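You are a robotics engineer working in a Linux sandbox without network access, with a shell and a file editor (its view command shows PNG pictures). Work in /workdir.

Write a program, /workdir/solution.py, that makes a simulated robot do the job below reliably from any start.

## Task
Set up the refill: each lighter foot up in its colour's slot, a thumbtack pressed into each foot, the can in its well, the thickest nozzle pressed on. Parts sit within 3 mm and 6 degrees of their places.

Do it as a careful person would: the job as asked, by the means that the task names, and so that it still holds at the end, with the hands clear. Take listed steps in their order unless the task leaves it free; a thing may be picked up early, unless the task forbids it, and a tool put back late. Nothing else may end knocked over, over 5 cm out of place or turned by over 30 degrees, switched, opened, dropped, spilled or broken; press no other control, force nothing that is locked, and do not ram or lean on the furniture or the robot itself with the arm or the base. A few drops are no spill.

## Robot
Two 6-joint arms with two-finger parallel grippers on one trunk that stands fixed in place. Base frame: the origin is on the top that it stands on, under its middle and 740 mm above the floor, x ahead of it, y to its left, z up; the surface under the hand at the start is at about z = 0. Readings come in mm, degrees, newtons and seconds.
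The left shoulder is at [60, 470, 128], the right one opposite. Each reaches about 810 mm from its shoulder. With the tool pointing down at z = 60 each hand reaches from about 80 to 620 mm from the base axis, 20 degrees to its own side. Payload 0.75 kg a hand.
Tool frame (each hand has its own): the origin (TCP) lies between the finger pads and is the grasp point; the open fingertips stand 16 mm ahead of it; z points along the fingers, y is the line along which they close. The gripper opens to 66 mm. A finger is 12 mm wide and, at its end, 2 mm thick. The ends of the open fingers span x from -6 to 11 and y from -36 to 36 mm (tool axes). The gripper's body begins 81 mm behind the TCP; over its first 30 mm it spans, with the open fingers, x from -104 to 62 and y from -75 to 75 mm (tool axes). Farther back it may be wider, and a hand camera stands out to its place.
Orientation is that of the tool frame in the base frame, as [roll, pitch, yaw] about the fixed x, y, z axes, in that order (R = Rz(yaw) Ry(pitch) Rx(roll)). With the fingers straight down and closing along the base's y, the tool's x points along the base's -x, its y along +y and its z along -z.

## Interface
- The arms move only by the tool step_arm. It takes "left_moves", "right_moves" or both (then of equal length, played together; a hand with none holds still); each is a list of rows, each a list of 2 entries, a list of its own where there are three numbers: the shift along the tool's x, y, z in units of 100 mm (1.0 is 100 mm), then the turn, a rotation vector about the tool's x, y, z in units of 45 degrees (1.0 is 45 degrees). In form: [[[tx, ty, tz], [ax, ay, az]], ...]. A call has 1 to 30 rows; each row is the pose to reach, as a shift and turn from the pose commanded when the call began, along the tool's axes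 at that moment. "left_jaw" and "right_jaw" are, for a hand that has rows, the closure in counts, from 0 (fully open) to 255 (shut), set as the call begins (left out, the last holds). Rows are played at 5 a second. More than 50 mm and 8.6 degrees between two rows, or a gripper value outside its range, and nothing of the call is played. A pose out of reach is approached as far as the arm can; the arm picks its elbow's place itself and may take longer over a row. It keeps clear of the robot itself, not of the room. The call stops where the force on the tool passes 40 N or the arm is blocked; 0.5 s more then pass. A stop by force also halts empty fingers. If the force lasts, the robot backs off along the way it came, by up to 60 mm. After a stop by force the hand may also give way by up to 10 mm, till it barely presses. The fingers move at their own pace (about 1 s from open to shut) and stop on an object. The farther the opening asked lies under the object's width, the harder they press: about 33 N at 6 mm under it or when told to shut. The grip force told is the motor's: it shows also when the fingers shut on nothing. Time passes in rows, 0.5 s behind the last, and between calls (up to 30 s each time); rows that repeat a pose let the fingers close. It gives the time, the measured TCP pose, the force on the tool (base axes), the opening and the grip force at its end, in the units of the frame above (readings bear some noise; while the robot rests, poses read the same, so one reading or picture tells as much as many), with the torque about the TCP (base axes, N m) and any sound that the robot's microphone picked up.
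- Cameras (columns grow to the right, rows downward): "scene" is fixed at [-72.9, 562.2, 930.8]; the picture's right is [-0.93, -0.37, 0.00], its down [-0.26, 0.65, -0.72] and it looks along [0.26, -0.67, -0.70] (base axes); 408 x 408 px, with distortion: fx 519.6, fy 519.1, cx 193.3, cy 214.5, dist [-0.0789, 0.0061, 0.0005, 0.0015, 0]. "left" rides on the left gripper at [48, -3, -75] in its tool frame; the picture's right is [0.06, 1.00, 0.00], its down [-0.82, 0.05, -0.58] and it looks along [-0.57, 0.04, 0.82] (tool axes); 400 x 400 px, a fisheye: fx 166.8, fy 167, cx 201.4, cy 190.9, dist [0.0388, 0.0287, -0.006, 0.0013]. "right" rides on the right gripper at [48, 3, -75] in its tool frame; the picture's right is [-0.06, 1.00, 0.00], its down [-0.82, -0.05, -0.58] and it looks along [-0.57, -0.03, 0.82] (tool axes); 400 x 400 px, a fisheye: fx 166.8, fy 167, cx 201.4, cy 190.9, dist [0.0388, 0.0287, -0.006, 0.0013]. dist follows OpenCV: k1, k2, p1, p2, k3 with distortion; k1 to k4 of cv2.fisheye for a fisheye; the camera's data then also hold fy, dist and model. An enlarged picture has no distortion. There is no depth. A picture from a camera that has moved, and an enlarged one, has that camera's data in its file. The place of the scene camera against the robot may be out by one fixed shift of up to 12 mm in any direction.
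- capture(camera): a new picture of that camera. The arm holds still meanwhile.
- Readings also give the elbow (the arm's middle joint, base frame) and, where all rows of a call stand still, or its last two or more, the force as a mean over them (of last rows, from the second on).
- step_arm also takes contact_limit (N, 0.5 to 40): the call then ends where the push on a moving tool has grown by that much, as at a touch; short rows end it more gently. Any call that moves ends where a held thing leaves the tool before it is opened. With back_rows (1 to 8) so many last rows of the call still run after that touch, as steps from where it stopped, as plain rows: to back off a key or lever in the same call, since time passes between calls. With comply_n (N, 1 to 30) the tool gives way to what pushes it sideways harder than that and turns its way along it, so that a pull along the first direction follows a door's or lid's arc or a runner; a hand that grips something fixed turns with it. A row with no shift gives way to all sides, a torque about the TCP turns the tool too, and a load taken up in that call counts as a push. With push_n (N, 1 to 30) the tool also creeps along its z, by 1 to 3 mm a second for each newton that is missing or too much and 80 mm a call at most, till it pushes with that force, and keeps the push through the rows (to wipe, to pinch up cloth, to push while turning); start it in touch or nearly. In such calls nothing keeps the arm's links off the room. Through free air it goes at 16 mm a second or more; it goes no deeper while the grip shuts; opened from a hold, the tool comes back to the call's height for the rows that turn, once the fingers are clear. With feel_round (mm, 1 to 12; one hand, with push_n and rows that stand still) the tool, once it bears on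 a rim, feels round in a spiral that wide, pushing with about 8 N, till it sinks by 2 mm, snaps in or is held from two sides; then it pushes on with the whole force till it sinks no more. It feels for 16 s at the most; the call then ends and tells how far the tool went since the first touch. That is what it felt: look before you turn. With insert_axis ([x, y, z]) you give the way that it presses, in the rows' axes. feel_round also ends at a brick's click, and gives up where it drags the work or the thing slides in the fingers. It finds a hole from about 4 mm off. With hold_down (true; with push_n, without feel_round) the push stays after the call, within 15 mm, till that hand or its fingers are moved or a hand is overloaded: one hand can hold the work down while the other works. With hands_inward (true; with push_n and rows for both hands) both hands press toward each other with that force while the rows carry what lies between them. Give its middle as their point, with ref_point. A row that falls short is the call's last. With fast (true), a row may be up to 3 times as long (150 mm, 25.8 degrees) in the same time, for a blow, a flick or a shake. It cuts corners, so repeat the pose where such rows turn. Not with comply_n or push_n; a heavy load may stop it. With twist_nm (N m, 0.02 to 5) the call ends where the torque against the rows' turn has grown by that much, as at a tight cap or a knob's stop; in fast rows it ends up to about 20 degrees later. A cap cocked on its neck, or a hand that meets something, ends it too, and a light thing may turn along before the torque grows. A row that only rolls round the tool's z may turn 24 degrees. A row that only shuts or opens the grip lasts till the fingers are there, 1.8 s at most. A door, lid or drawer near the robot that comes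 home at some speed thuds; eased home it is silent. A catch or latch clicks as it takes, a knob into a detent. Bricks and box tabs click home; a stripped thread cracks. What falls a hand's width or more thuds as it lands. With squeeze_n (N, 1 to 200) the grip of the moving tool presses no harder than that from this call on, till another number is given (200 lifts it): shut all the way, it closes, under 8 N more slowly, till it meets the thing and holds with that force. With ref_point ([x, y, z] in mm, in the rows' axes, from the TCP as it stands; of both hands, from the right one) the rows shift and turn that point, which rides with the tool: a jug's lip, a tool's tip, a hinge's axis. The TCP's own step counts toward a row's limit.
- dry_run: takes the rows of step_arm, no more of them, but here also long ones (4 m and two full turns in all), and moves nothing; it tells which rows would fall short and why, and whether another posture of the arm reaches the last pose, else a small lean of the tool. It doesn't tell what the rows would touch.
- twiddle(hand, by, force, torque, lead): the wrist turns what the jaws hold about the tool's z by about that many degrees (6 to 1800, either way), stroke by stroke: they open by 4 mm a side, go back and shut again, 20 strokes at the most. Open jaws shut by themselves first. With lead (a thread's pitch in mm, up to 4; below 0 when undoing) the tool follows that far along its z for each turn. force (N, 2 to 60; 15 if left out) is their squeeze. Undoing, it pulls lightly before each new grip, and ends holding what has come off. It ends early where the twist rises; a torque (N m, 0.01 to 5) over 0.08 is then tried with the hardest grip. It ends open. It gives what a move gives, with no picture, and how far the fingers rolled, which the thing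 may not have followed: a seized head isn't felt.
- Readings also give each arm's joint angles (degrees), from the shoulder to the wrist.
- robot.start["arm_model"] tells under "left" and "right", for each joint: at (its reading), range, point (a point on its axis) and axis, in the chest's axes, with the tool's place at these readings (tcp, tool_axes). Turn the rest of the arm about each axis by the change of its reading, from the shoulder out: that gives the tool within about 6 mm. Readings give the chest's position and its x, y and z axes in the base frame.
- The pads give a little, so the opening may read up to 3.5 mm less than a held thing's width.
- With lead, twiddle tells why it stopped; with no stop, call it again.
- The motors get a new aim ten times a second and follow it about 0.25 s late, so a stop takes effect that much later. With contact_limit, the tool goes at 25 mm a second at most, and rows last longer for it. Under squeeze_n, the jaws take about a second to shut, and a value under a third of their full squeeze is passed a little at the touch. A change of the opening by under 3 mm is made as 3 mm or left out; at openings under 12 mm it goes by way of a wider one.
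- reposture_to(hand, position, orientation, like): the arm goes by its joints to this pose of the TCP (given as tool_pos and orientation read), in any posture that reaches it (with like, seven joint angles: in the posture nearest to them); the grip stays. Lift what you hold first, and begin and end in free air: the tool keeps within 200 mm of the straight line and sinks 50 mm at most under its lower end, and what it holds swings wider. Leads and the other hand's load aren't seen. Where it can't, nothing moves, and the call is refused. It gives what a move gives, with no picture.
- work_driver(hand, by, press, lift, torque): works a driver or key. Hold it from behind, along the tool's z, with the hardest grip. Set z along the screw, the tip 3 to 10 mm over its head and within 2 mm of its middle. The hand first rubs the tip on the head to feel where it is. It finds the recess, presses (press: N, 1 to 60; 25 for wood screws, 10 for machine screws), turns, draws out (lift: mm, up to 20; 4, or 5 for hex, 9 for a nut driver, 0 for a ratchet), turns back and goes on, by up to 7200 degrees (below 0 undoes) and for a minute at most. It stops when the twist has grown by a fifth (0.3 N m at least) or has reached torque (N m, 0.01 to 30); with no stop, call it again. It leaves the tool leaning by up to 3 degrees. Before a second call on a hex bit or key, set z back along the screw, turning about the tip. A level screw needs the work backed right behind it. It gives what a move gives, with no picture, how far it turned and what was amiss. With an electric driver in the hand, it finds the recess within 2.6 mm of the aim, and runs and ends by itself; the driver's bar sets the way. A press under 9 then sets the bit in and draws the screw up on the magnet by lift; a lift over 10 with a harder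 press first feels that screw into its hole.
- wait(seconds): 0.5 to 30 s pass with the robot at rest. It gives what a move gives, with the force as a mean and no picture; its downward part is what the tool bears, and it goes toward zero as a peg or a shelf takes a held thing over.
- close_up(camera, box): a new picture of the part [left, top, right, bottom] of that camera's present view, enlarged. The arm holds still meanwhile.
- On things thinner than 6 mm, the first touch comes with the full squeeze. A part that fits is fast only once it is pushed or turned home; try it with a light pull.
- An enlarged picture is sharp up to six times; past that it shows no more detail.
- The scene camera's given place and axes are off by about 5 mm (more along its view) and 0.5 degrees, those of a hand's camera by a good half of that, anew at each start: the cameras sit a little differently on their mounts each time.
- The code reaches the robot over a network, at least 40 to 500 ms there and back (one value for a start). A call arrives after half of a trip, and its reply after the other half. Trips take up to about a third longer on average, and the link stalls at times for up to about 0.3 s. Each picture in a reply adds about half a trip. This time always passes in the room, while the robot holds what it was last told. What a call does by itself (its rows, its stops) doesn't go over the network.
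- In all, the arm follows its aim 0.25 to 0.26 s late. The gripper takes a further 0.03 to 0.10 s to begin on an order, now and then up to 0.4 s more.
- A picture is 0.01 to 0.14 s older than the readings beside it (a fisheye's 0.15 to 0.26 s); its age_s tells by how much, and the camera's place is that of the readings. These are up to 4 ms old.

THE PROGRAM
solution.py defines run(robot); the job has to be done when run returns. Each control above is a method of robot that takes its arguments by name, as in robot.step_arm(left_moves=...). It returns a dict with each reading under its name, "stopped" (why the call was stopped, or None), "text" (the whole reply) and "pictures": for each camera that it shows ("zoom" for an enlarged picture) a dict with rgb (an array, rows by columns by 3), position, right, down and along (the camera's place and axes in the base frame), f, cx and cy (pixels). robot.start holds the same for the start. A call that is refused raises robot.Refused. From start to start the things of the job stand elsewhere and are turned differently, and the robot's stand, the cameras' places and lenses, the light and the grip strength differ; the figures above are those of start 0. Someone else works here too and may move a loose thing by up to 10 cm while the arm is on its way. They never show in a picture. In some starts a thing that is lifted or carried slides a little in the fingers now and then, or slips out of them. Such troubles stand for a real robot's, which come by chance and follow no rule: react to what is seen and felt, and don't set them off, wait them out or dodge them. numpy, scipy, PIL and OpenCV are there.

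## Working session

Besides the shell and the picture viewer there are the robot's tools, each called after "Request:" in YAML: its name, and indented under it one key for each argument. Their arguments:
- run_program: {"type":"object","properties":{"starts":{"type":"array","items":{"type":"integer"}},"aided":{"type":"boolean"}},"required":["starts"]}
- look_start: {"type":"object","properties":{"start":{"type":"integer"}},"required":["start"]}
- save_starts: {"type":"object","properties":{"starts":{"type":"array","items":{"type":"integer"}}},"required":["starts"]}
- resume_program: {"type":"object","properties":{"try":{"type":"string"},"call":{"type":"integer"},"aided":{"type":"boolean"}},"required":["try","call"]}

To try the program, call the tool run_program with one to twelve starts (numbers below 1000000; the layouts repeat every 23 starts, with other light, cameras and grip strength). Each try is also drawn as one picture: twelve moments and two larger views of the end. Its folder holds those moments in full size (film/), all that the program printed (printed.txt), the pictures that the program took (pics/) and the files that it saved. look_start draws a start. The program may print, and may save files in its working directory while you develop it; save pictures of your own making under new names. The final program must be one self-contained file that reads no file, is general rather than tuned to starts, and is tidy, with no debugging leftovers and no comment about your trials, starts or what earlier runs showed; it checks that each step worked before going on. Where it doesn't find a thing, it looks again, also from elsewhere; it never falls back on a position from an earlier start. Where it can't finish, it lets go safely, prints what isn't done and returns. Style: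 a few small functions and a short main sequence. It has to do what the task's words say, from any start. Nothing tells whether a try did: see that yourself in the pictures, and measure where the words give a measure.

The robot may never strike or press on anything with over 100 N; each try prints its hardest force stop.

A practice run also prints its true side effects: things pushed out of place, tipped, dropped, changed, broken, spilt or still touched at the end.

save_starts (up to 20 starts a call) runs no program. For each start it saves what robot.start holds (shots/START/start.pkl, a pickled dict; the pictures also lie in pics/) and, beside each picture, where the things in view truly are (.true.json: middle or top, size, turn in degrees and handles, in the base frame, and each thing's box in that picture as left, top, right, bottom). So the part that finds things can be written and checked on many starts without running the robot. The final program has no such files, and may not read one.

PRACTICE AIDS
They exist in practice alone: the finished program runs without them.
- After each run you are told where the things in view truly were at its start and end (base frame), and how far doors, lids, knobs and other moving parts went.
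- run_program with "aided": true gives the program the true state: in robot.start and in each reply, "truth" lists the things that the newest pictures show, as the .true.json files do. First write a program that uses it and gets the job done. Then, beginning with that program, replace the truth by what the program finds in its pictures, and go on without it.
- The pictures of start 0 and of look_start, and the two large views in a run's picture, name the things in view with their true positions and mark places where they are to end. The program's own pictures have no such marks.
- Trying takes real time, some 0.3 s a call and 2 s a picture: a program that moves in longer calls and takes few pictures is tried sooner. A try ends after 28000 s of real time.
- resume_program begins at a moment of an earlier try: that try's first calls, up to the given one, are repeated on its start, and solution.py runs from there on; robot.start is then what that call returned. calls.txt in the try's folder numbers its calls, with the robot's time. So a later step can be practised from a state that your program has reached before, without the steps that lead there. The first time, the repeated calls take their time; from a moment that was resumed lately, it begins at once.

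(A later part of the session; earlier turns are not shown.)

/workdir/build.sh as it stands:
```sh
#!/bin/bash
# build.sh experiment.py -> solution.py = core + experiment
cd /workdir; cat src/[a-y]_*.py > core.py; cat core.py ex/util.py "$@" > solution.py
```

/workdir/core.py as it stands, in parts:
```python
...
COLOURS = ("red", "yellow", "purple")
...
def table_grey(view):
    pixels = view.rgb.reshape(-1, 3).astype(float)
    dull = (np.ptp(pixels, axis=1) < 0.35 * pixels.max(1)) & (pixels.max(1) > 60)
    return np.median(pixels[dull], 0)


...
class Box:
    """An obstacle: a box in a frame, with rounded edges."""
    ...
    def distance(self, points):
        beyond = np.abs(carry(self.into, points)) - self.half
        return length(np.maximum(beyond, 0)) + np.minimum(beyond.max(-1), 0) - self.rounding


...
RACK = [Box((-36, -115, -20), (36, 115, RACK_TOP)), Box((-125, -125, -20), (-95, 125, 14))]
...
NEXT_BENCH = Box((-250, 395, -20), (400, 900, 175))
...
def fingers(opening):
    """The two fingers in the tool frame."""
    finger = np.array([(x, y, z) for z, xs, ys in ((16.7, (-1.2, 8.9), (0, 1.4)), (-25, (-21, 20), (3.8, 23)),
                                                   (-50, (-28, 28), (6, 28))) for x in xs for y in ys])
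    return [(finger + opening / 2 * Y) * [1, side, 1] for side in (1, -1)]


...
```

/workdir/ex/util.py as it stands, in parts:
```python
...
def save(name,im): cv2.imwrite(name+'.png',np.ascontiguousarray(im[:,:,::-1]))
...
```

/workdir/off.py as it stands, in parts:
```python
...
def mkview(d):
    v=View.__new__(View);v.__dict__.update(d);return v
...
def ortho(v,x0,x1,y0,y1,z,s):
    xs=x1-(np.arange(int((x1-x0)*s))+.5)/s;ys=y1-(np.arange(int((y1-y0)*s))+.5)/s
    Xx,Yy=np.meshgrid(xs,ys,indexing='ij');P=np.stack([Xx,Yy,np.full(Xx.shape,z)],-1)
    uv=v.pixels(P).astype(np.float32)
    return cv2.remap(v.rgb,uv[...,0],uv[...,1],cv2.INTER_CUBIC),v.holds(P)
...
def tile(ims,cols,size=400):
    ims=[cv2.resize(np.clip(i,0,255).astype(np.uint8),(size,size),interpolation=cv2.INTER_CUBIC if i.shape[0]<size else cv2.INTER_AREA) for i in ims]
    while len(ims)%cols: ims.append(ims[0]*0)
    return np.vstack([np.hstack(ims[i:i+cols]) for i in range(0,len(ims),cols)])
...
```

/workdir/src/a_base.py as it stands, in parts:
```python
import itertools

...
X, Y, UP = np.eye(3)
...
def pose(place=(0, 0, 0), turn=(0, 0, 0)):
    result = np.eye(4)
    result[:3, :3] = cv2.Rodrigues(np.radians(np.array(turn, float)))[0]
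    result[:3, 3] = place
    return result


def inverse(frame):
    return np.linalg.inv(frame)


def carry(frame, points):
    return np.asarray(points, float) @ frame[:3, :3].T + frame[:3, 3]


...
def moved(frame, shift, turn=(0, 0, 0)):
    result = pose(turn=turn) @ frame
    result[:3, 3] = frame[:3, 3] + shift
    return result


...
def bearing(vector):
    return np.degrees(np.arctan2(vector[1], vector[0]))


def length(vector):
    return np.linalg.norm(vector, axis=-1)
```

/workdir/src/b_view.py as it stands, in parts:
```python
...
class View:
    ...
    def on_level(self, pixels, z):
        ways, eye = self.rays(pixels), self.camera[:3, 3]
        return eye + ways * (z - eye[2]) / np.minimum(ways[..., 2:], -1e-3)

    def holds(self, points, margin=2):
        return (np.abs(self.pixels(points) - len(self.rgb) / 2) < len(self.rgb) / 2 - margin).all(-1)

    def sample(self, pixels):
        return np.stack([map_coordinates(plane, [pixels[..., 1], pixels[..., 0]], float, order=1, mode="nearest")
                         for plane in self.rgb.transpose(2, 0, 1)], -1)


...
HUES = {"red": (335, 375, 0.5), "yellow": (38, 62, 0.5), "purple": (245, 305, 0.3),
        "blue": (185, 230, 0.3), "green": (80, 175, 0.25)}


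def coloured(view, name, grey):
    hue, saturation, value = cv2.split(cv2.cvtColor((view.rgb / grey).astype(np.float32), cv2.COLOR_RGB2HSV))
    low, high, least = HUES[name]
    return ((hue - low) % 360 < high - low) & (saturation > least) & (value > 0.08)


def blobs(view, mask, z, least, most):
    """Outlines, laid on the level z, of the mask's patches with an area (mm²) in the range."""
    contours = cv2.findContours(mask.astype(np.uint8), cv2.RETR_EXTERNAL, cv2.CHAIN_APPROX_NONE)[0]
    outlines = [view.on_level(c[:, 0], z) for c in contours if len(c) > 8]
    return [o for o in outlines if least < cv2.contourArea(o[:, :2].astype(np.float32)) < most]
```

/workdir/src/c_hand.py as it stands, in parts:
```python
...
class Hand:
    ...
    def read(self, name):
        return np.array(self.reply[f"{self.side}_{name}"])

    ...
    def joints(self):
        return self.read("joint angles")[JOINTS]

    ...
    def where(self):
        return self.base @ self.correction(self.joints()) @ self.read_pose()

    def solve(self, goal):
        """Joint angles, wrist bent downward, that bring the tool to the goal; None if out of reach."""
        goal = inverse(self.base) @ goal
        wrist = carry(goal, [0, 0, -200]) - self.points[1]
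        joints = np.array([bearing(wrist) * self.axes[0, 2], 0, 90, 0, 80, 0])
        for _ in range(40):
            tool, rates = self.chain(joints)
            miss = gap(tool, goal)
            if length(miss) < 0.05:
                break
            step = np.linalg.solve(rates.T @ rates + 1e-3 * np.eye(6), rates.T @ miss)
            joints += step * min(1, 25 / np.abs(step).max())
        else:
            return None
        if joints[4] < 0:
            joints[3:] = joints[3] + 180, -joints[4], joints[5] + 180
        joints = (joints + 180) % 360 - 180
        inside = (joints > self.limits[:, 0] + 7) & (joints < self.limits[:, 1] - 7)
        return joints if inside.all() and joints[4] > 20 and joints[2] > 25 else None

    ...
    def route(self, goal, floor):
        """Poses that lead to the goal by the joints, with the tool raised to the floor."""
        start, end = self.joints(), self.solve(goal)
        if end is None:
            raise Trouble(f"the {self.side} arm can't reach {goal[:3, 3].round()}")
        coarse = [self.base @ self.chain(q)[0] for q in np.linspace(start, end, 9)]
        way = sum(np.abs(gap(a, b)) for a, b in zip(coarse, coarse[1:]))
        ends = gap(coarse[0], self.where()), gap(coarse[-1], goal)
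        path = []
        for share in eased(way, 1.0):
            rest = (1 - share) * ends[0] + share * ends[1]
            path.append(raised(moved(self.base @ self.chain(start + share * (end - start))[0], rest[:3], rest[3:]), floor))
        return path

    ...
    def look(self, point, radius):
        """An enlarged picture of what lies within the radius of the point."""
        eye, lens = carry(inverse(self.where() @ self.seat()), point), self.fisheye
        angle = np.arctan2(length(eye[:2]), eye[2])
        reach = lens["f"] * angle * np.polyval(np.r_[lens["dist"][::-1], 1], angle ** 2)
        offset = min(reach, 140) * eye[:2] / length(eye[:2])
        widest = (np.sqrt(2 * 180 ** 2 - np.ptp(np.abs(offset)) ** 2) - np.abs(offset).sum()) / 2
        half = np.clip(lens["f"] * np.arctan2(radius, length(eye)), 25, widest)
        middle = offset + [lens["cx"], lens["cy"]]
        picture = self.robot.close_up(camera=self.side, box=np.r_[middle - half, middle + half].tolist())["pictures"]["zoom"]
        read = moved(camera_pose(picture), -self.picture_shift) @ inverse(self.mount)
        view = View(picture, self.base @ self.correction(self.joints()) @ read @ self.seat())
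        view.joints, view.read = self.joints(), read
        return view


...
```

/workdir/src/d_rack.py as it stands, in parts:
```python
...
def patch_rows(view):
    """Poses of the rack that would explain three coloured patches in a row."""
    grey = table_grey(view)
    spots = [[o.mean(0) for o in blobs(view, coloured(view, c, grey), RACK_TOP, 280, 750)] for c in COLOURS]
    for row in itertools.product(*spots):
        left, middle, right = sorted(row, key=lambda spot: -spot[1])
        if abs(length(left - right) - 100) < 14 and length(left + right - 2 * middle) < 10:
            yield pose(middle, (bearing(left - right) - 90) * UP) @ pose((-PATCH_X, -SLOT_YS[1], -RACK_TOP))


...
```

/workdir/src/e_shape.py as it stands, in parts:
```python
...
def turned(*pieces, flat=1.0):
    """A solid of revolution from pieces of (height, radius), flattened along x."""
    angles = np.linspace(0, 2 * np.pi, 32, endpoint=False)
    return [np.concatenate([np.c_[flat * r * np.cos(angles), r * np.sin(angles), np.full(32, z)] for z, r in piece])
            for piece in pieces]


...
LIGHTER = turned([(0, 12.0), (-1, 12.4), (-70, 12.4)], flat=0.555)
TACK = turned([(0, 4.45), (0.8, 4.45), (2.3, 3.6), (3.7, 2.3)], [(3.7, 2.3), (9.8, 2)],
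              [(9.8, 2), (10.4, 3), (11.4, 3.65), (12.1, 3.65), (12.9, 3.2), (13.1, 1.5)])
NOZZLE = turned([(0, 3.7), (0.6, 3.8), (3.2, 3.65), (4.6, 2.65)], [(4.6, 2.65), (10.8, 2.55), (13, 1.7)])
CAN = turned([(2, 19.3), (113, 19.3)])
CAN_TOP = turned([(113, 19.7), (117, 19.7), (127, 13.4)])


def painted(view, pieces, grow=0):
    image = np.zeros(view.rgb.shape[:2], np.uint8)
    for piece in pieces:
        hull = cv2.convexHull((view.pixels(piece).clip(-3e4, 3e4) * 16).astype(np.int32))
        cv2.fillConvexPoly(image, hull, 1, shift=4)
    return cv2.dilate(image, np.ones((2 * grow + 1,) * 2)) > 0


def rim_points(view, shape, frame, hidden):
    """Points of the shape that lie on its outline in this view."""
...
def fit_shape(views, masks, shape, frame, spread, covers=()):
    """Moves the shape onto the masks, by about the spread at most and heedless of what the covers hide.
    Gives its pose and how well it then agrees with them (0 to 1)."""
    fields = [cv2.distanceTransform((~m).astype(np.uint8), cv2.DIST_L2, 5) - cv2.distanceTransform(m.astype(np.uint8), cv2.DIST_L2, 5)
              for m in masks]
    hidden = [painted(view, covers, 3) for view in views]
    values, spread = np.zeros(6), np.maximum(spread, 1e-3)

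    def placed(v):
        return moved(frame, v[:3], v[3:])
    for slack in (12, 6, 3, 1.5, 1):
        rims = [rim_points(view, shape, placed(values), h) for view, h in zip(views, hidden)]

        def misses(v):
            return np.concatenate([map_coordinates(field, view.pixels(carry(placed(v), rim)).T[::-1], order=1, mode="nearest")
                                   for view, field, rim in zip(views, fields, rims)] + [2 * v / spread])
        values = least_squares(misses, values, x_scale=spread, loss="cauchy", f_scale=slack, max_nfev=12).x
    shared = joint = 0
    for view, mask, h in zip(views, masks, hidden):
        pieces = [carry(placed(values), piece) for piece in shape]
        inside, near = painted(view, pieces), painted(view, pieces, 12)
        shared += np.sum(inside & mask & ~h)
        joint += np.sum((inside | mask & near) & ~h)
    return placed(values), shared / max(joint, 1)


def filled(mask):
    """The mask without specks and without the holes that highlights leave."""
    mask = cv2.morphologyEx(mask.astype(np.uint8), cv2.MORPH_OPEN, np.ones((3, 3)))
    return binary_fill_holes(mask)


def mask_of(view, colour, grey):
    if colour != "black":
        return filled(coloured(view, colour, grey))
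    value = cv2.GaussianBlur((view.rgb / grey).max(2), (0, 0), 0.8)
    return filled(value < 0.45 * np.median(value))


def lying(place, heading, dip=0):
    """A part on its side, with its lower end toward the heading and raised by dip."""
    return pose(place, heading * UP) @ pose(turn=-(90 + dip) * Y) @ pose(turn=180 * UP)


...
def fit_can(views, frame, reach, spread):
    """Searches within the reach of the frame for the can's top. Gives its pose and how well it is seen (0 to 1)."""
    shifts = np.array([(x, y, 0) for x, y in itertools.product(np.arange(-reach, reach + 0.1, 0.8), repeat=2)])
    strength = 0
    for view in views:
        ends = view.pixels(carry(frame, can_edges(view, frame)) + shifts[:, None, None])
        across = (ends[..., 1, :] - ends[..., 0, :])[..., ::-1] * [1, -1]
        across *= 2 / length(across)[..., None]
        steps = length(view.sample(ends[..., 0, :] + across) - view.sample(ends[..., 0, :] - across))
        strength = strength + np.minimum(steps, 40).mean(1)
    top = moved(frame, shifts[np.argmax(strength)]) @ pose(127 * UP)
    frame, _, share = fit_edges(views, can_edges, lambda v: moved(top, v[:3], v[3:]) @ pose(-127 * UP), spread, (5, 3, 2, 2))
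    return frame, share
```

View /workdir/tmp/a.png

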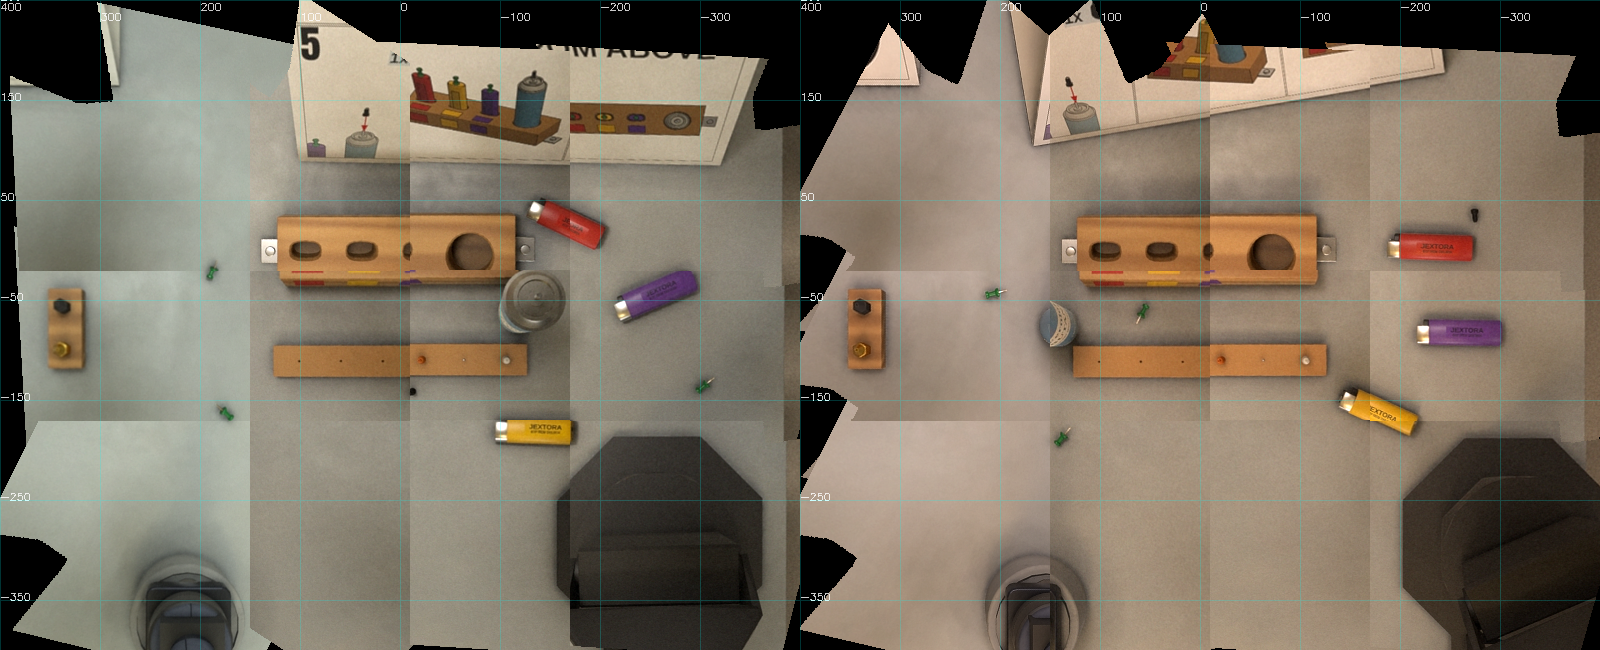

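```bash
cd /workdir && python - <<'E'
s=open('src/e_shape.py').read()
a=s.index('    values, spread = np.zeros(6)');b=s.index('    shared = joint = 0')
s=s[:a]+'''    values, spread = np.zeros(6), np.maximum(spread, 1e-3)

    def placed(v):
        return moved(frame, v[:3], v[3:])
    for slack in (12, 6, 3, 1.5, 1):
        rims = [rim_points(view, shape, placed(values), h) for view, h in zip(views, hidden)]

        def misses(v):
            off = np.concatenate([map_coordinates(field, view.pixels(carry(placed(v), rim)).T[::-1], order=1, mode="nearest")
                                  for view, field, rim in zip(views, fields, rims)])
            return np.r_[np.sign(off) * np.sqrt(np.log1p((off / slack) ** 2)), 2 * v / spread]
        values = least_squares(misses, values, x_scale=spread, max_nfev=12, ftol=1e-4).x
'''+s[b:]
s=s.replace('''    value = cv2.GaussianBlur((view.rgb / grey).max(2), (0, 0), 0.8)
    return filled(value < 0.45 * np.median(value))''','''    value = cv2.GaussianBlur((view.rgb / grey).max(2), (0, 0), 0.8)
    return filled(value < 0.42)''')
s=s.replace('CAN = turned([(2, 19.3), (113, 19.3)])\nCAN_TOP = turned([(113, 19.7), (117, 19.7), (127, 13.4)])\n','CAN = turned([(2, 19.3), (114.7, 19.3)])\n')
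s=s.replace('np.arange(-reach, reach + 0.1, 0.8)','np.linspace(-reach, reach, min(61, 2 * int(reach) + 1))')
open('src/e_shape.py','w').write(s)
s=open('src/b_view.py').read()
s=s.replace('"green": (80, 175, 0.25)}','"green": (80, 175, 0.25), "wood": (12, 45, 0.3)}')
s=s.replace('''    """Outlines, laid on the level z, of the mask's patches with an area (mm²) in the range."""''','''    """Outlines, laid on the level z, of the mask's whole patches with an area (mm²) in the range."""''')
s=s.replace('for c in contours if len(c) > 8]','for c in contours if len(c) > 8 and 0 < c.min() and c.max() < len(mask) - 1]')
open('src/b_view.py','w').write(s)
s=open('src/c_hand.py').read()
s=s.replace('''    def solve(self, goal):
        """Joint angles, wrist bent downward, that bring the tool to the goal; None if out of reach."""''','''    def solve(self, goal, spare=8):
        """Joint angles that bring the tool to the goal with degrees to spare, wrist and elbow bent; else None."""''')
s=s.replace('''        inside = (joints > self.limits[:, 0] + 7) & (joints < self.limits[:, 1] - 7)
        return joints if inside.all() and joints[4] > 20 and joints[2] > 25 else None''','''        lowest = np.maximum(self.limits[:, 0], [-180, -180, 36, -180, 14, -180])
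        return joints if np.all((lowest + spare < joints) & (joints < self.limits[:, 1] - spare)) else None''')
s=s.replace('start, end = self.joints(), self.solve(goal)','start, end = self.joints(), self.solve(goal, 1)')
s=s.replace('''        view.joints, view.read = self.joints(), read
''','''        view.joints, view.read = self.joints(), read
        view.fingers = [carry(self.where(), finger) for finger in fingers(self.read("width"))]
''')
open('src/c_hand.py','w').write(s)
E
cat > src/g_find.py <<'E'


# ---------------------------------------------------------------- finding things

class Kind(NamedTuple):
    name: str
    shape: list  # its coloured part
    ends: tuple  # lowest and highest z of all of it
    half: tuple  # half its size along x and y
    rest: tuple  # lying: the height of its origin, and how far its lower end is raised (degrees)
    metal: tuple  # the z range of its metal end
    stands: bool
    grip: float  # the z at which it is gripped
    widths: tuple  # what the opening reads when it is held


LIGHTERS = Kind("lighter", LIGHTER, (-81, 0), (6.9, 12.4), (6.9, 0), (-80, -72), False, -16, (20, 27))
TACKS = Kind("thumbtack", TACK, (-9.7, 13.1), (4.5, 4.5), (4.45, 4), (), False, 7, (2.5, 9.5))
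NOZZLES = Kind("nozzle", NOZZLE, (0, 13), (3.8, 3.8), (3.8, 11), (), True, 10, (2, 8))
CANS = Kind("can", CAN, (0, 140), (19.6, 19.6), (19.6, 0), (116, 127), True, 100, (34, 41))


class Part:
    def __init__(self, kind, colour):
        self.kind, self.colour, self.name = kind, colour, f"{colour} {kind.name}"
        self.frame, self.seated = None, False

    def middle(self, frame=None):
        return carry(self.frame if frame is None else frame, np.mean(self.kind.ends) * UP)

    def box(self, frame=None, grow=0):
        half, (low, high) = np.add(self.kind.half, grow), self.kind.ends
        return Box((*-half, low - grow), (*half, high + grow), self.frame if frame is None else frame, 0.5 * half[0])


def level_under(view, point):
    """The height of the surface on which the view shows the point."""
    for box in RACK:
        top = box.corners[:, 2].max()
        if box.distance(view.on_level(view.pixels(point), top + 4) - 5 * UP) < 0:
            return top
    return 0


def metal_end(view, kind, frame):
    """How busy the picture is where the part's metal end would be."""
    grid = np.array([(kind.half[0] * side, y, z) for side in [np.sign(frame[2, 0]) / 2]
                     for y in np.linspace(-0.8, 0.8, 12) * kind.half[1] for z in np.linspace(*kind.metal, 6)])
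    return length(np.diff(view.sample(view.pixels(carry(frame, grid))).reshape(12, 6, 3), axis=0)).mean()


def fit_outline(view, mask, kind, outline, covers):
    """The pose in which a part of that kind best explains a patch of the mask, with its score."""
    level = level_under(view, outline.mean(0))
    height, dip = kind.rest
    outline = view.on_level(view.pixels(outline), level + height)
    centre, along = outline.mean(0), np.linalg.svd(outline - outline.mean(0), full_matrices=False)[2][0]
    shift = pose(-np.ptp(np.vstack(kind.shape)[:, 2]) / 2 * UP - np.vstack(kind.shape)[:, 2].min() * UP)
    guesses = [lying(centre, bearing(way), dip) @ shift for way in (along, -along)]
    guesses = [moved(g, (level + height - g[2, 3]) * UP) for g in guesses]
    if kind is NOZZLES:
        guesses.append(pose(view.on_level(view.pixels(centre), level + 5) - 5 * UP))
    fits = [fit_shape([view], [mask], kind.shape, g, [10, 10, 0, 0, 0, 30], covers) for g in guesses]
    return max(fits, key=lambda fit: metal_end(view, kind, fit[0]) if kind.metal else fit[1])


def spot(view, part, covers):
    """Poses, each with its score, in which the view may show the part."""
    kind, covers = part.kind, covers + view.fingers
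    mask = mask_of(view, part.colour) & ~painted(view, covers, 3)
    area = np.ptp(np.vstack(kind.shape)[:, 2]) * 2 * kind.half[1]
    if kind is not CANS:
        return [fit_outline(view, mask, kind, outline, covers) for outline in blobs(view, mask, 4, 0.25 * area, 2 * area)]
    pixels = np.argwhere(mask)[:, ::-1]
    if len(pixels) < 200:
        return []
    mask = cv2.fillConvexPoly(np.zeros(mask.shape, np.uint8), cv2.convexHull(pixels.astype(np.int32)), 1) > 0
    rough = pose(view.on_level(pixels.mean(0), 60) * [1, 1, 0])
    frame, share = fit_can([view], rough, 45, [3, 3, 0, 0, 0, 0])
    if share > 0.42:
        return [(frame, 0.4 + share)]
    return [(rough, 0.6)] + [fit_outline(view, mask, kind, outline, covers) for outline in blobs(view, mask, 20, 0.6 * area, 2 * area)]


def leaflet_box(frame, half_width=212):
    """The leaflet, which leans back from its lower edge at the frame."""
    return Box((0, -half_width, 0), (120, half_width, 300), frame @ pose(turn=27 * Y))


def find_leaflet(views):
    """The leaflet's lower edge is the long straight step from the table up to its brighter paper."""
    xs, ys = np.arange(45, 260, 2.0), np.arange(-420, 360, 10.0)
    points = np.stack(np.meshgrid(xs, ys, [0], indexing="ij"), -1)[:, :, 0]
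    total, count = np.zeros((2, *points.shape[:2]))
    for view in views:
        seen = view.holds(points, 6) & (cv2.remap(painted(view, view.fingers, 10).astype(np.uint8), view.pixels(points).astype(np.float32), None, 0) == 0)
        far, near = (view.sample(view.pixels(points + 3 * side * X)).mean(-1) + 1 for side in (1, -1))
        total += seen * np.clip(np.log(far / near), -0.3, 0.3)
        count += seen
    steps, edges = total / np.maximum(count, 1), []
    for x, turn in itertools.product(xs, range(-25, 26)):
        line = x - ys * np.tan(np.radians(turn))
        sums = np.convolve(map_coordinates(steps, [(line - xs[0]) / 2, range(len(ys))], order=1), np.ones(42), "same")
        edges.append((sums.max(), line[sums.argmax()], ys[sums.argmax()] - 5, turn))
    strength, x, y, turn = max(edges)
    return leaflet_box(pose((x - 2, y, 0), turn * UP), 222) if strength > 4 else None


def find_clutter(views, covers):
    """Boxes round the wooden things that don't belong to the job."""
    boxes = []
    for view in views:
        for outline in blobs(view, mask_of(view, "wood") & ~painted(view, covers, 6), 12, 2000, 20000):
            middle, size, turn = cv2.minAreaRect(outline[:, :2].astype(np.float32))
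            half = np.divide(size, 2)
            boxes.append(Box((*-half, -20), (*half, 38), pose((*middle, 0), turn * UP)))
    return boxes
E
sed -i 's/^import itertools$/import itertools\nfrom typing import NamedTuple/' src/a_base.py
python - <<'E'
s=open('/workdir/src/e_shape.py').read()
s=s.replace('''def mask_of(view, colour, grey):
    if colour != "black":
        return filled(coloured(view, colour, grey))
    value = cv2.GaussianBlur((view.rgb / grey).max(2), (0, 0), 0.8)''','''def mask_of(view, colour):
    if colour != "black":
        return filled(coloured(view, colour, table_grey(view)))
    value = cv2.GaussianBlur((view.rgb / table_grey(view)).max(2), (0, 0), 0.8)''')
open('/workdir/src/e_shape.py','w').write(s)
E
./build.sh ex/none.py; cat > an1.py <<'E'
from off import *
import time
def load(s):
    L,HH,n=pickle.load(open(sorted(glob.glob(f'runs/02[345]_start{s}/log.pkl'))[-1],'rb'));V=[]
    for side,p,d,T in L:
        v=mkview(d);v.fingers=[carry(T,f) for f in fingers(66)];V.append(v)
    return V,HH
if __name__=='__main__':
  for s in map(int,sys.argv[1:]):
    t=time.time();V,HH=load(s);lf=find_leaflet(V);e=inverse(lf.into)@pose((-60,0,-150));B=HH[0]['base']
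    cov=[lf.corners,Box((-45,-575,0),(170,-365,130),B).corners,Box((-65,-65,0),(65,65,130),B).corners,NEXT_BENCH.corners]
    cl=find_clutter(V,cov+[b.corners for b in RACK])
    print(s,'leaf',e[:2,3].round(),round(bearing(e[:3,1])-90),'clutter',[inverse(b.into)[:2,3].round().tolist()+b.half[:2].round().tolist() for b in cl])
    for k,c in [(LIGHTERS,c) for c in COLOURS]+[(TACKS,'green'),(NOZZLES,'black'),(CANS,'blue')]:
        p=Part(k,c);F=sorted([f for v in V for f in spot(v,p,cov)],key=lambda f:-f[1]);G=[]
        for f,sc in F:
            m=p.middle(f);txt='%.2f/%s'%(sc,'up' if f[2,2]>.7 else round(bearing(-f[:3,2])))
            for g in G:
                if length(g[0]-m)<15: g.append(txt);break
            else: G.append([m,txt])
        print('  ',c,' | '.join('%d,%d,%d '%tuple(g[0].round())+' '.join(g[1:4]) for g in G[:5]))
    print('   t',round(time.time()-t))
E
python an1.py 0 2 5 9
```

```text
0 leaf [99.  5.] 0 clutter [[-80.0, 330.0, 38.0, 18.0]]
   red 44,-193,7 0.88/119 0.86/117 | -20,84,43 0.25/-91 0.24/-90
   yellow -137,-199,7 0.96/-75 0.92/105 0.92/104 | -20,35,43 0.27/-89 0.26/90
   purple -27,-213,7 0.94/86 0.93/87 0.70/78 | -20,-3,43 0.27/89 0.24/90 0.24/89
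   green -185,176,4 0.83/-138 0.79/-134 0.78/-135 | -189,102,4 0.81/10 0.77/15 0.75/15 | 64,23,4 0.70/5 0.65/-178
   black -16,-182,6 0.69/up | -58,337,3 0.67/65 0.50/137 | 2,40,39 0.65/-72 0.53/79 0.15/92 | 54,-115,3 0.63/16 0.61/12 | 34,-161,7 0.60/up
   blue -75,11,70 0.90/up 0.60/up | -47,-9,70 0.60/up
   t 10
2 leaf [154. -25.] 3 clutter [[-81.0, 329.0, 39.0, 18.0]]
   red 64,-210,7 0.91/58 0.90/58 | -20,84,43 0.25/-92 0.24/-89
   yellow -139,-230,7 0.97/101 0.89/96 | -19,46,43 0.27/89 0.25/91
   purple -50,-262,7 0.95/110 0.95/110 | -20,-3,43 0.27/89 0.24/90 0.24/89
   green -201,46,4 0.77/88 0.68/-92 0.65/83 | -185,99,4 0.76/58 0.69/-125 0.68/53 | 114,-135,4 0.67/-81 0.66/92
   black -56,-227,3 0.62/-38 | -58,335,3 0.61/58 0.50/138 | 64,-72,3 0.58/130 | 5,94,39 0.57/64 | -153,4,6 0.55/up 0.51/up
   blue 75,-47,70 0.60/up
   t 7
5 leaf [  85. -135.] -1 clutter [[-80.0, 330.0, 39.0, 18.0]]
   red 30,-165,7 0.94/65 0.89/65 0.82/59 | -21,86,43 0.26/-91 0.24/-91
   yellow -183,-133,7 0.79/-93 0.76/-83 0.72/-94 | -21,48,43 0.27/89 0.25/92
   purple -47,-253,7 0.96/113 0.96/113 | -19,-4,43 0.24/89 0.24/89 0.23/91
   green -161,176,4 0.82/50 0.76/46 0.74/45 | -19,189,4 0.79/-21 0.77/-17 0.71/-18 | -134,-306,4 0.79/-50
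   black -143,-13,7 0.78/up 0.59/up 0.50/up | -31,-105,3 0.67/-104 | -57,336,3 0.62/59 | -58,-221,3 0.62/143 0.61/-36 | -88,-120,6 0.59/up 0.49/4
   blue -42,-138,70 0.60/up | -63,-125,70 0.60/up 0.60/up
   t 10
9 leaf [138. -35.] 2 clutter [[-79.0, 330.0, 39.0, 18.0]]
   red -54,-224,7 0.87/89 0.83/86 0.81/89 | -21,85,43 0.26/-90 0.25/-91
   yellow -222,-108,7 0.83/100 0.79/98 | -21,36,43 0.28/-90 0.26/-91
   purple -140,-191,7 0.76/101 0.66/101 0.47/-63 | -20,-6,43 0.24/90 0.24/90 0.22/92
   green -52,163,4 0.79/127 0.79/123 0.78/-56 | -71,-46,4 0.78/-45 0.74/140 0.67/-47 | -42,72,4 0.68/-89 0.63/-93
   black 21,-115,3 0.73/-162 | -48,-192,7 0.71/up 0.55/up | -56,337,3 0.70/-118 0.50/135 | 3,117,3 0.68/-2 0.55/180 | -39,77,3 0.64/92 0.60/82
   blue -181,72,70 1.19/up 1.10/up | -199,38,70 0.60/up | -162,34,70 0.60/up | -157,106,70 0.60/up | -193,109,70 0.60/up
   t 11
```

```bash
cd /workdir && cat > an2.py <<'E'
from an1 import *
ims=[]
def crops(V,p,r,n,col):
    W=[v for v in V if v.holds(np.array(p,float),15)];W.sort(key=lambda v:length(v.pixels(np.array(p,float))-200))
    for v in W[:n]:
        c=v.pixels(np.array(p,float));k=200/(2*r);M=np.array([[k,0,100-k*c[0]],[0,k,100-k*c[1]]])
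        im=cv2.warpAffine(np.clip(v.rgb*1.2,0,255).astype(np.uint8),M,(200,200),flags=2);m=cv2.warpAffine(mask_of(v,col).astype(np.uint8),M,(200,200),flags=0)
        cv2.drawContours(im,cv2.findContours(m,1,1)[0],-1,(0,255,255),1);ims.append(im)
V,_=load(0);crops(V,(-137,-199,7),70,2,'yellow');crops(V,(54,-115,3),25,2,'black');crops(V,(-16,-182,3),25,1,'black');crops(V,(64,23,3),25,2,'green')
V,_=load(5);crops(V,(-183,-133,7),70,2,'yellow');crops(V,(-143,-13,3),25,2,'black');crops(V,(-31,-105,3),25,1,'black');crops(V,(-88,-120,3),25,1,'black')
V,_=load(2);crops(V,(-153,4,3),25,2,'black');crops(V,(64,-72,3),25,1,'black')
V,_=load(9);crops(V,(3,117,3),25,2,'black');crops(V,(21,-115,3),25,1,'black');crops(V,(-42,72,3),25,2,'green');crops(V,(-140,-191,7),70,3,'purple')
save('tmp/a.png',tile(ims,8,200))
E
rm -f tmp/a.png; python an2.py
```

```text
(no output)
```

View /workdir/tmp/a.png

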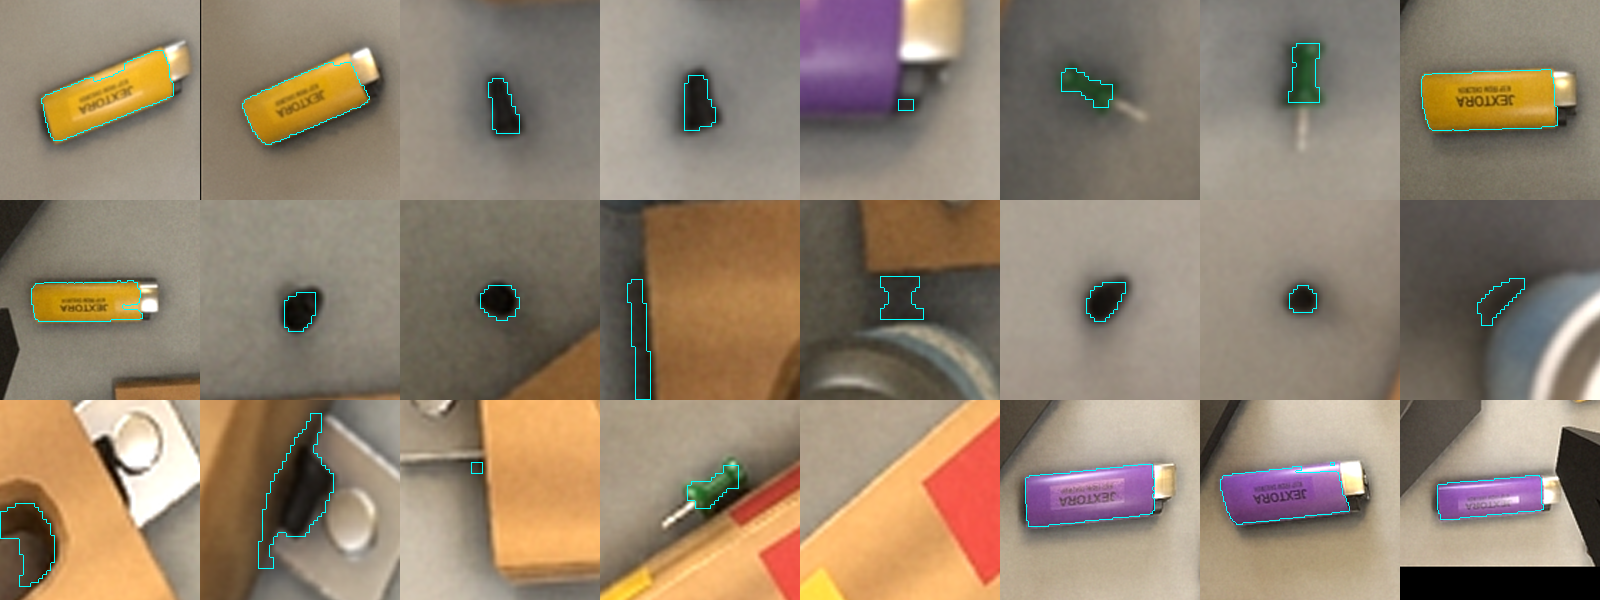

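```bash
cd /workdir && cat > an2.py <<'E'
from an1 import *
import core
for s,p in((0,(54,-115,3)),(5,(-143,-13,5)),(2,(-153,4,5)),(9,(3,120,6)),(4,(35,-275,3)),(6,(-112,194,5)),(7,(-178,-35,5)),(5,(-31,-105,3)),(2,(64,-72,3)),(0,(2,40,10)),(9,(0,-75,6))):
    V,_=load(s);o=[]
    for v in V:
        if v.holds(np.array(p,float),15):
            g=cv2.GaussianBlur(v.rgb/table_grey(v),(0,0),.8);c=v.pixels(np.array(p,float)).round().astype(int);w=g[c[1]-6:c[1]+7,c[0]-6:c[0]+7].reshape(-1,3)
            w=w[np.argsort(w.max(1))[:20]].mean(0);o.append(w.round(2).tolist())
    print(s,p,o[:3])
V,_=load(5);me=core.metal_end
def spy(v,k,f): r=me(v,k,f);print('  ',f[:3,3],round(bearing(-f[:3,2])),round(r,1));return r
core.metal_end=spy
for v in V: spot(v,Part(LIGHTERS,'yellow'),[b.corners for b in RACK])
E
python an2.py
```

```text
0 (54, -115, 3) [[0.19, 0.18, 0.18], [0.2, 0.2, 0.2]]
5 (-143, -13, 5) [[0.17, 0.16, 0.15], [0.14, 0.13, 0.1], [0.1, 0.09, 0.07]]
2 (-153, 4, 5) [[0.24, 0.22, 0.22], [0.15, 0.14, 0.13], [0.21, 0.19, 0.17]]
9 (3, 120, 6) [[0.41, 0.33, 0.26], [0.38, 0.35, 0.34], [0.14, 0.11, 0.09]]
4 (35, -275, 3) [[0.21, 0.18, 0.16], [0.22, 0.19, 0.17]]
6 (-112, 194, 5) [[0.14, 0.13, 0.11], [0.11, 0.1, 0.09], [0.24, 0.23, 0.22]]
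7 (-178, -35, 5) [[0.22, 0.2, 0.19], [0.14, 0.13, 0.11], [0.11, 0.1, 0.07]]
5 (-31, -105, 3) [[0.34, 0.28, 0.22], [0.26, 0.24, 0.22], [0.39, 0.34, 0.26]]
2 (64, -72, 3) [[0.33, 0.32, 0.31], [0.32, 0.31, 0.3]]
0 (2, 40, 10) [[0.2, 0.19, 0.18], [0.44, 0.35, 0.28], [0.35, 0.25, 0.14]]
9 (0, -75, 6) [[0.53, 0.44, 0.38], [0.53, 0.42, 0.34], [0.32, 0.22, 0.11]]
   [-181.92 -170.72    6.9 ] 87 23.7
   [-178.8  -100.66    6.9 ] -92 6.8
   [-183.62 -176.56    6.9 ] 88 67.4
   [-180.63 -106.58    6.9 ] -93 3.7
   [-184.78 -173.47    6.9 ] 87 40.6
   [-181.62 -103.51    6.9 ] -92 4.6
```

```bash
cd /workdir && python - <<'E'
s=open('src/e_shape.py').read()
a=s.index('def mask_of');b=s.index('def lying')
s=s[:a]+'''def mask_of(view, colour):
    if colour != "black":
        return filled(coloured(view, colour))
    value = cv2.GaussianBlur((view.rgb / view.grey).max(2), (0, 0), 0.8)
    around = cv2.morphologyEx(value, cv2.MORPH_CLOSE, np.ones((int(10 / view.scale) | 1,) * 2))
    return filled(value < np.clip(0.45 * around, 0.24, 0.45))


'''+s[b:]
open('src/e_shape.py','w').write(s)
s=open('src/b_view.py').read()
s=s.replace('def coloured(view, name, grey):','def coloured(view, name):').replace('(view.rgb / grey)','(view.rgb / view.grey)')
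open('src/b_view.py','w').write(s)
s=open('src/d_rack.py').read()
s=s.replace('    grey = table_grey(view)\n','').replace('coloured(view, c, grey)','coloured(view, c)')
open('src/d_rack.py','w').write(s)
s=open('src/g_find.py').read()
s=s.replace('12, 2000, 20000','12, 1800, 20000')
open('src/g_find.py','w').write(s)
s=open('an1.py').read()
s=s.replace("V.append(v)\n","v.side=side;v.scale=length(p-v.camera[:3,3])/v.lens[0,0]*1.1;V.append(v)\n    for side in('left','right'):\n        g=np.median([table_grey(v) for v in V if v.side==side],0)\n        for v in V:\n            if v.side==side: v.grey=g\n")
s=s.replace("cov=[lf.corners,Box((-45,-575,0),(170,-365,130),B).corners,Box((-65,-65,0),(65,65,130),B).corners,NEXT_BENCH.corners]","cov=[lf.corners];rej=[Box((-45,-575,-9),(165,-365,130),B,0),Box((-65,-65,-9),(65,65,130),B),NEXT_BENCH]")
s=s.replace("p=Part(k,c);F=sorted([f for v in V for f in spot(v,p,cov)],key=lambda f:-f[1]);G=[]","p=Part(k,c);F=sorted([f for v in V for f in spot(v,p,cov) if f[1]>.5 and all(b.distance(p.middle(f[0]))>0 for b in rej+cl)],key=lambda f:-f[1]);G=[];rej+=[p.box(F[0][0],2)] if k is LIGHTERS else []")
s=s.replace("print('  ',c,","print('  ',c[0],")
s=s.replace("    print('   t',round(time.time()-t))\n","")
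open('an1.py','w').write(s)
E
./build.sh ex/none.py; python - <<'E'
from an1 import *
for s in(0,9):
    V,_=load(s);print([table_grey(v).astype(int).tolist() for v in V])
E
python an1.py 0 2 3 4 5 6 7 8 9 | grep -v '^   [ryp] [^|]*$'
```

```text
[[133, 125, 113], [126, 117, 105], [152, 145, 133], [151, 145, 133], [138, 130, 119], [128, 119, 107], [138, 132, 123], [135, 129, 119], [143, 137, 125], [146, 139, 129], [151, 143, 130], [153, 145, 134]]
[[137, 126, 110], [152, 140, 121], [164, 153, 137], [185, 176, 160], [170, 158, 141], [160, 148, 130], [176, 167, 152], [175, 165, 149], [189, 179, 163], [164, 161, 149], [161, 157, 145], [173, 169, 158]]
0 leaf [99.  5.] 0 clutter [[-140.0, -195.0, 14.0, 37.0], [-80.0, 330.0, 38.0, 18.0]]Traceback (most recent call last):
  File "/workdir/an1.py", line 19, in <module>
    p=Part(k,c);F=sorted([f for v in V for f in spot(v,p,cov) if f[1]>.5 and all(b.distance(p.middle(f[0]))>0 for b in rej+cl)],key=lambda f:-f[1]);G=[];rej+=[p.box(F[0][0],2)] if k is LIGHTERS else []
                                                                                                                                                                     ~^^^
IndexError: list index out of range
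```

```bash
cd /workdir && sed -i 's/"wood": (12, 45, 0.3)/"wood": (12, 39, 0.3)/' src/b_view.py && sed -i 's/12, 1800, 20000/12, 2100, 20000/' src/g_find.py && ./build.sh ex/none.py; python an1.py 0 2 3 4 5 6 7 8 9 | grep -v '^   [ryp] [^|]*$' | cut -c1-170
```

```text
0 leaf [99.  5.] 0 clutter [[-80.0, 330.0, 38.0, 18.0]]
   g -177,182,4 0.82/41 0.79/-134 0.77/-132 | -189,102,4 0.81/10 0.76/15 0.75/15 | 64,23,4 0.66/4 0.64/1
   b 8,-7,42 0.71/up 0.55/82 | 8,39,42 0.68/up | 2,97,42 0.61/up | -92,-6,7 0.61/up | 54,-116,3 0.56/17
   b -75,11,70 0.90/up 0.60/up | -47,-8,70 0.60/up
2 leaf [154. -25.] 3 clutter [[-81.0, 329.0, 39.0, 18.0]]
   g -185,99,4 0.76/58 0.69/-125 0.68/53 | -201,46,4 0.75/88 0.68/-92 0.66/81 | 113,-127,4 0.67/89 0.67/-83
   b 2,-5,39 0.79/-96 0.76/up 0.55/81 | 8,41,42 0.73/up
   b 75,-45,70 0.60/up
3 leaf [151.  15.] -5 clutter [[-80.0, 330.0, 39.0, 18.0]]
   g -56,137,4 0.76/56 0.76/56 0.74/-124 | 87,111,4 0.70/84 0.67/85 0.61/84 | -137,311,4 0.66/108 0.62/-65
   b 8,-10,42 0.74/up 0.71/up 0.65/80 | 9,42,42 0.68/up | 1,90,39 0.53/92
   b -125,180,70 0.60/up | -155,172,70 0.60/up | -84,207,70 0.60/up | -136,203,70 0.60/up
4 leaf [136. -35.] 10 clutter [[-80.0, 329.0, 39.0, 18.0]]
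   g -185,138,4 0.84/-42 0.82/-41 0.79/-41 | -43,203,4 0.77/-74 0.76/-78 | -65,60,4 0.75/155 0.71/151 0.71/-19
   b 9,-5,43 0.72/up 0.69/up | 10,41,42 0.68/up | 36,-275,6 0.59/up 0.58/up | 1,96,42 0.51/up
   b -76,142,70 1.07/up 1.06/up 0.60/up | -114,123,70 0.60/up | -56,158,70 0.60/up
5 leaf [  85. -135.] -1 clutter [[-80.0, 330.0, 39.0, 18.0]]
   g -161,176,4 0.85/50 0.76/46 0.74/45 | -19,189,4 0.79/-21 0.77/-17 0.71/-18 | -134,-306,4 0.79/-50 0.70/134
   b 4,-7,43 0.75/up 0.70/up | 11,43,43 0.63/up | -141,-13,6 0.59/up 0.57/up
   b -42,-138,70 0.60/up | -63,-125,70 0.60/up 0.60/up
6 leaf [143. -75.] 0 clutter [[-81.0, 329.0, 39.0, 18.0]]
   g 101,50,4 0.79/-25 0.68/-12 0.68/-18 | 57,180,4 0.74/-130 0.74/-124 0.69/53
   b 3,-6,39 0.77/84 0.73/up | 9,42,42 0.69/up 0.56/101 | -112,193,6 0.64/up 0.59/up 0.55/up | 2,95,43 0.55/up
   b -266,130,70 1.04/up 0.60/up | -236,120,70 0.60/up | -230,159,70 0.60/up
7 leaf [156.  25.] 1 clutter [[-79.0, 330.0, 39.0, 18.0]]
   g -204,55,4 0.89/27 0.85/24 0.85/26 | -63,49,4 0.82/84 0.78/92 0.74/-91 | -151,-202,4 0.77/-74 0.76/-68 0.76/-69
   b 9,-13,42 0.77/up 0.73/90 0.72/up | 8,40,42 0.67/up 0.57/89 | 2,90,39 0.64/91 | -179,-36,7 0.62/up 0.60/up 0.56/up | 40,20,7 0.58/up
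   b 56,36,70 0.60/up
8 leaf [ 130. -145.] -3 clutter [[-80.0, 331.0, 39.0, 18.0]]
   g -73,166,4 0.76/-53 0.76/-54 0.74/-54 | 97,-85,4 0.68/53 0.66/-124 | 93,-11,4 0.68/-7 0.65/172
   b 8,-5,43 0.71/up 0.69/up | 9,41,43 0.70/up | 2,97,42 0.60/up | 6,-144,6 0.58/up 0.55/up
   b -3,258,70 0.60/up
9 leaf [138. -35.] 2 clutter [[-79.0, 330.0, 39.0, 18.0]]
   g -50,164,4 0.79/123 0.79/128 0.78/-56 | -71,-46,4 0.77/-43 0.74/140 0.66/-46 | -42,72,4 0.68/-89 0.64/86
   b 2,117,3 0.74/178 0.65/172 | 9,-6,43 0.70/up 0.58/66 | 9,40,43 0.68/up | 0,96,43 0.55/up
   b -181,72,70 1.19/up 1.10/up | -200,38,70 0.60/up | -162,34,70 0.60/up | -157,106,70 0.60/up | -193,109,70 0.60/up
```

```bash
cd /workdir && cat > an2.py <<'E'
from an1 import *
def mosaic(s):
    V,_=load(s);acc=np.zeros((600,760,3));best=np.full((600,760),1e9)
    xs=220-np.arange(600)[:,None];ys=380-np.arange(760)[None]
    for v in V:
        p=v.camera[:3,3];im,ok=ortho(v,-380,220,-380,380,0,1);hid=painted(v,v.fingers,3)
        v2=mkview(dict(v.__dict__));v2.rgb=hid.astype(np.uint8)[...,None].repeat(3,2);ok&=ortho(v2,-380,220,-380,380,0,1)[0][...,0]==0
        dd=np.where(ok,np.hypot(xs-p[0],ys-p[1]),1e10);acc[dd<best]=(im*160./v.grey)[dd<best];best=np.minimum(best,dd)
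    return grid(acc,220,380,1,100)
if __name__=='__main__': save('tmp/a.png',np.hstack([mosaic(int(s)) for s in sys.argv[1:]]))
E
rm -f tmp/a.png; python an2.py 6 3
```

```text
(no output)
```

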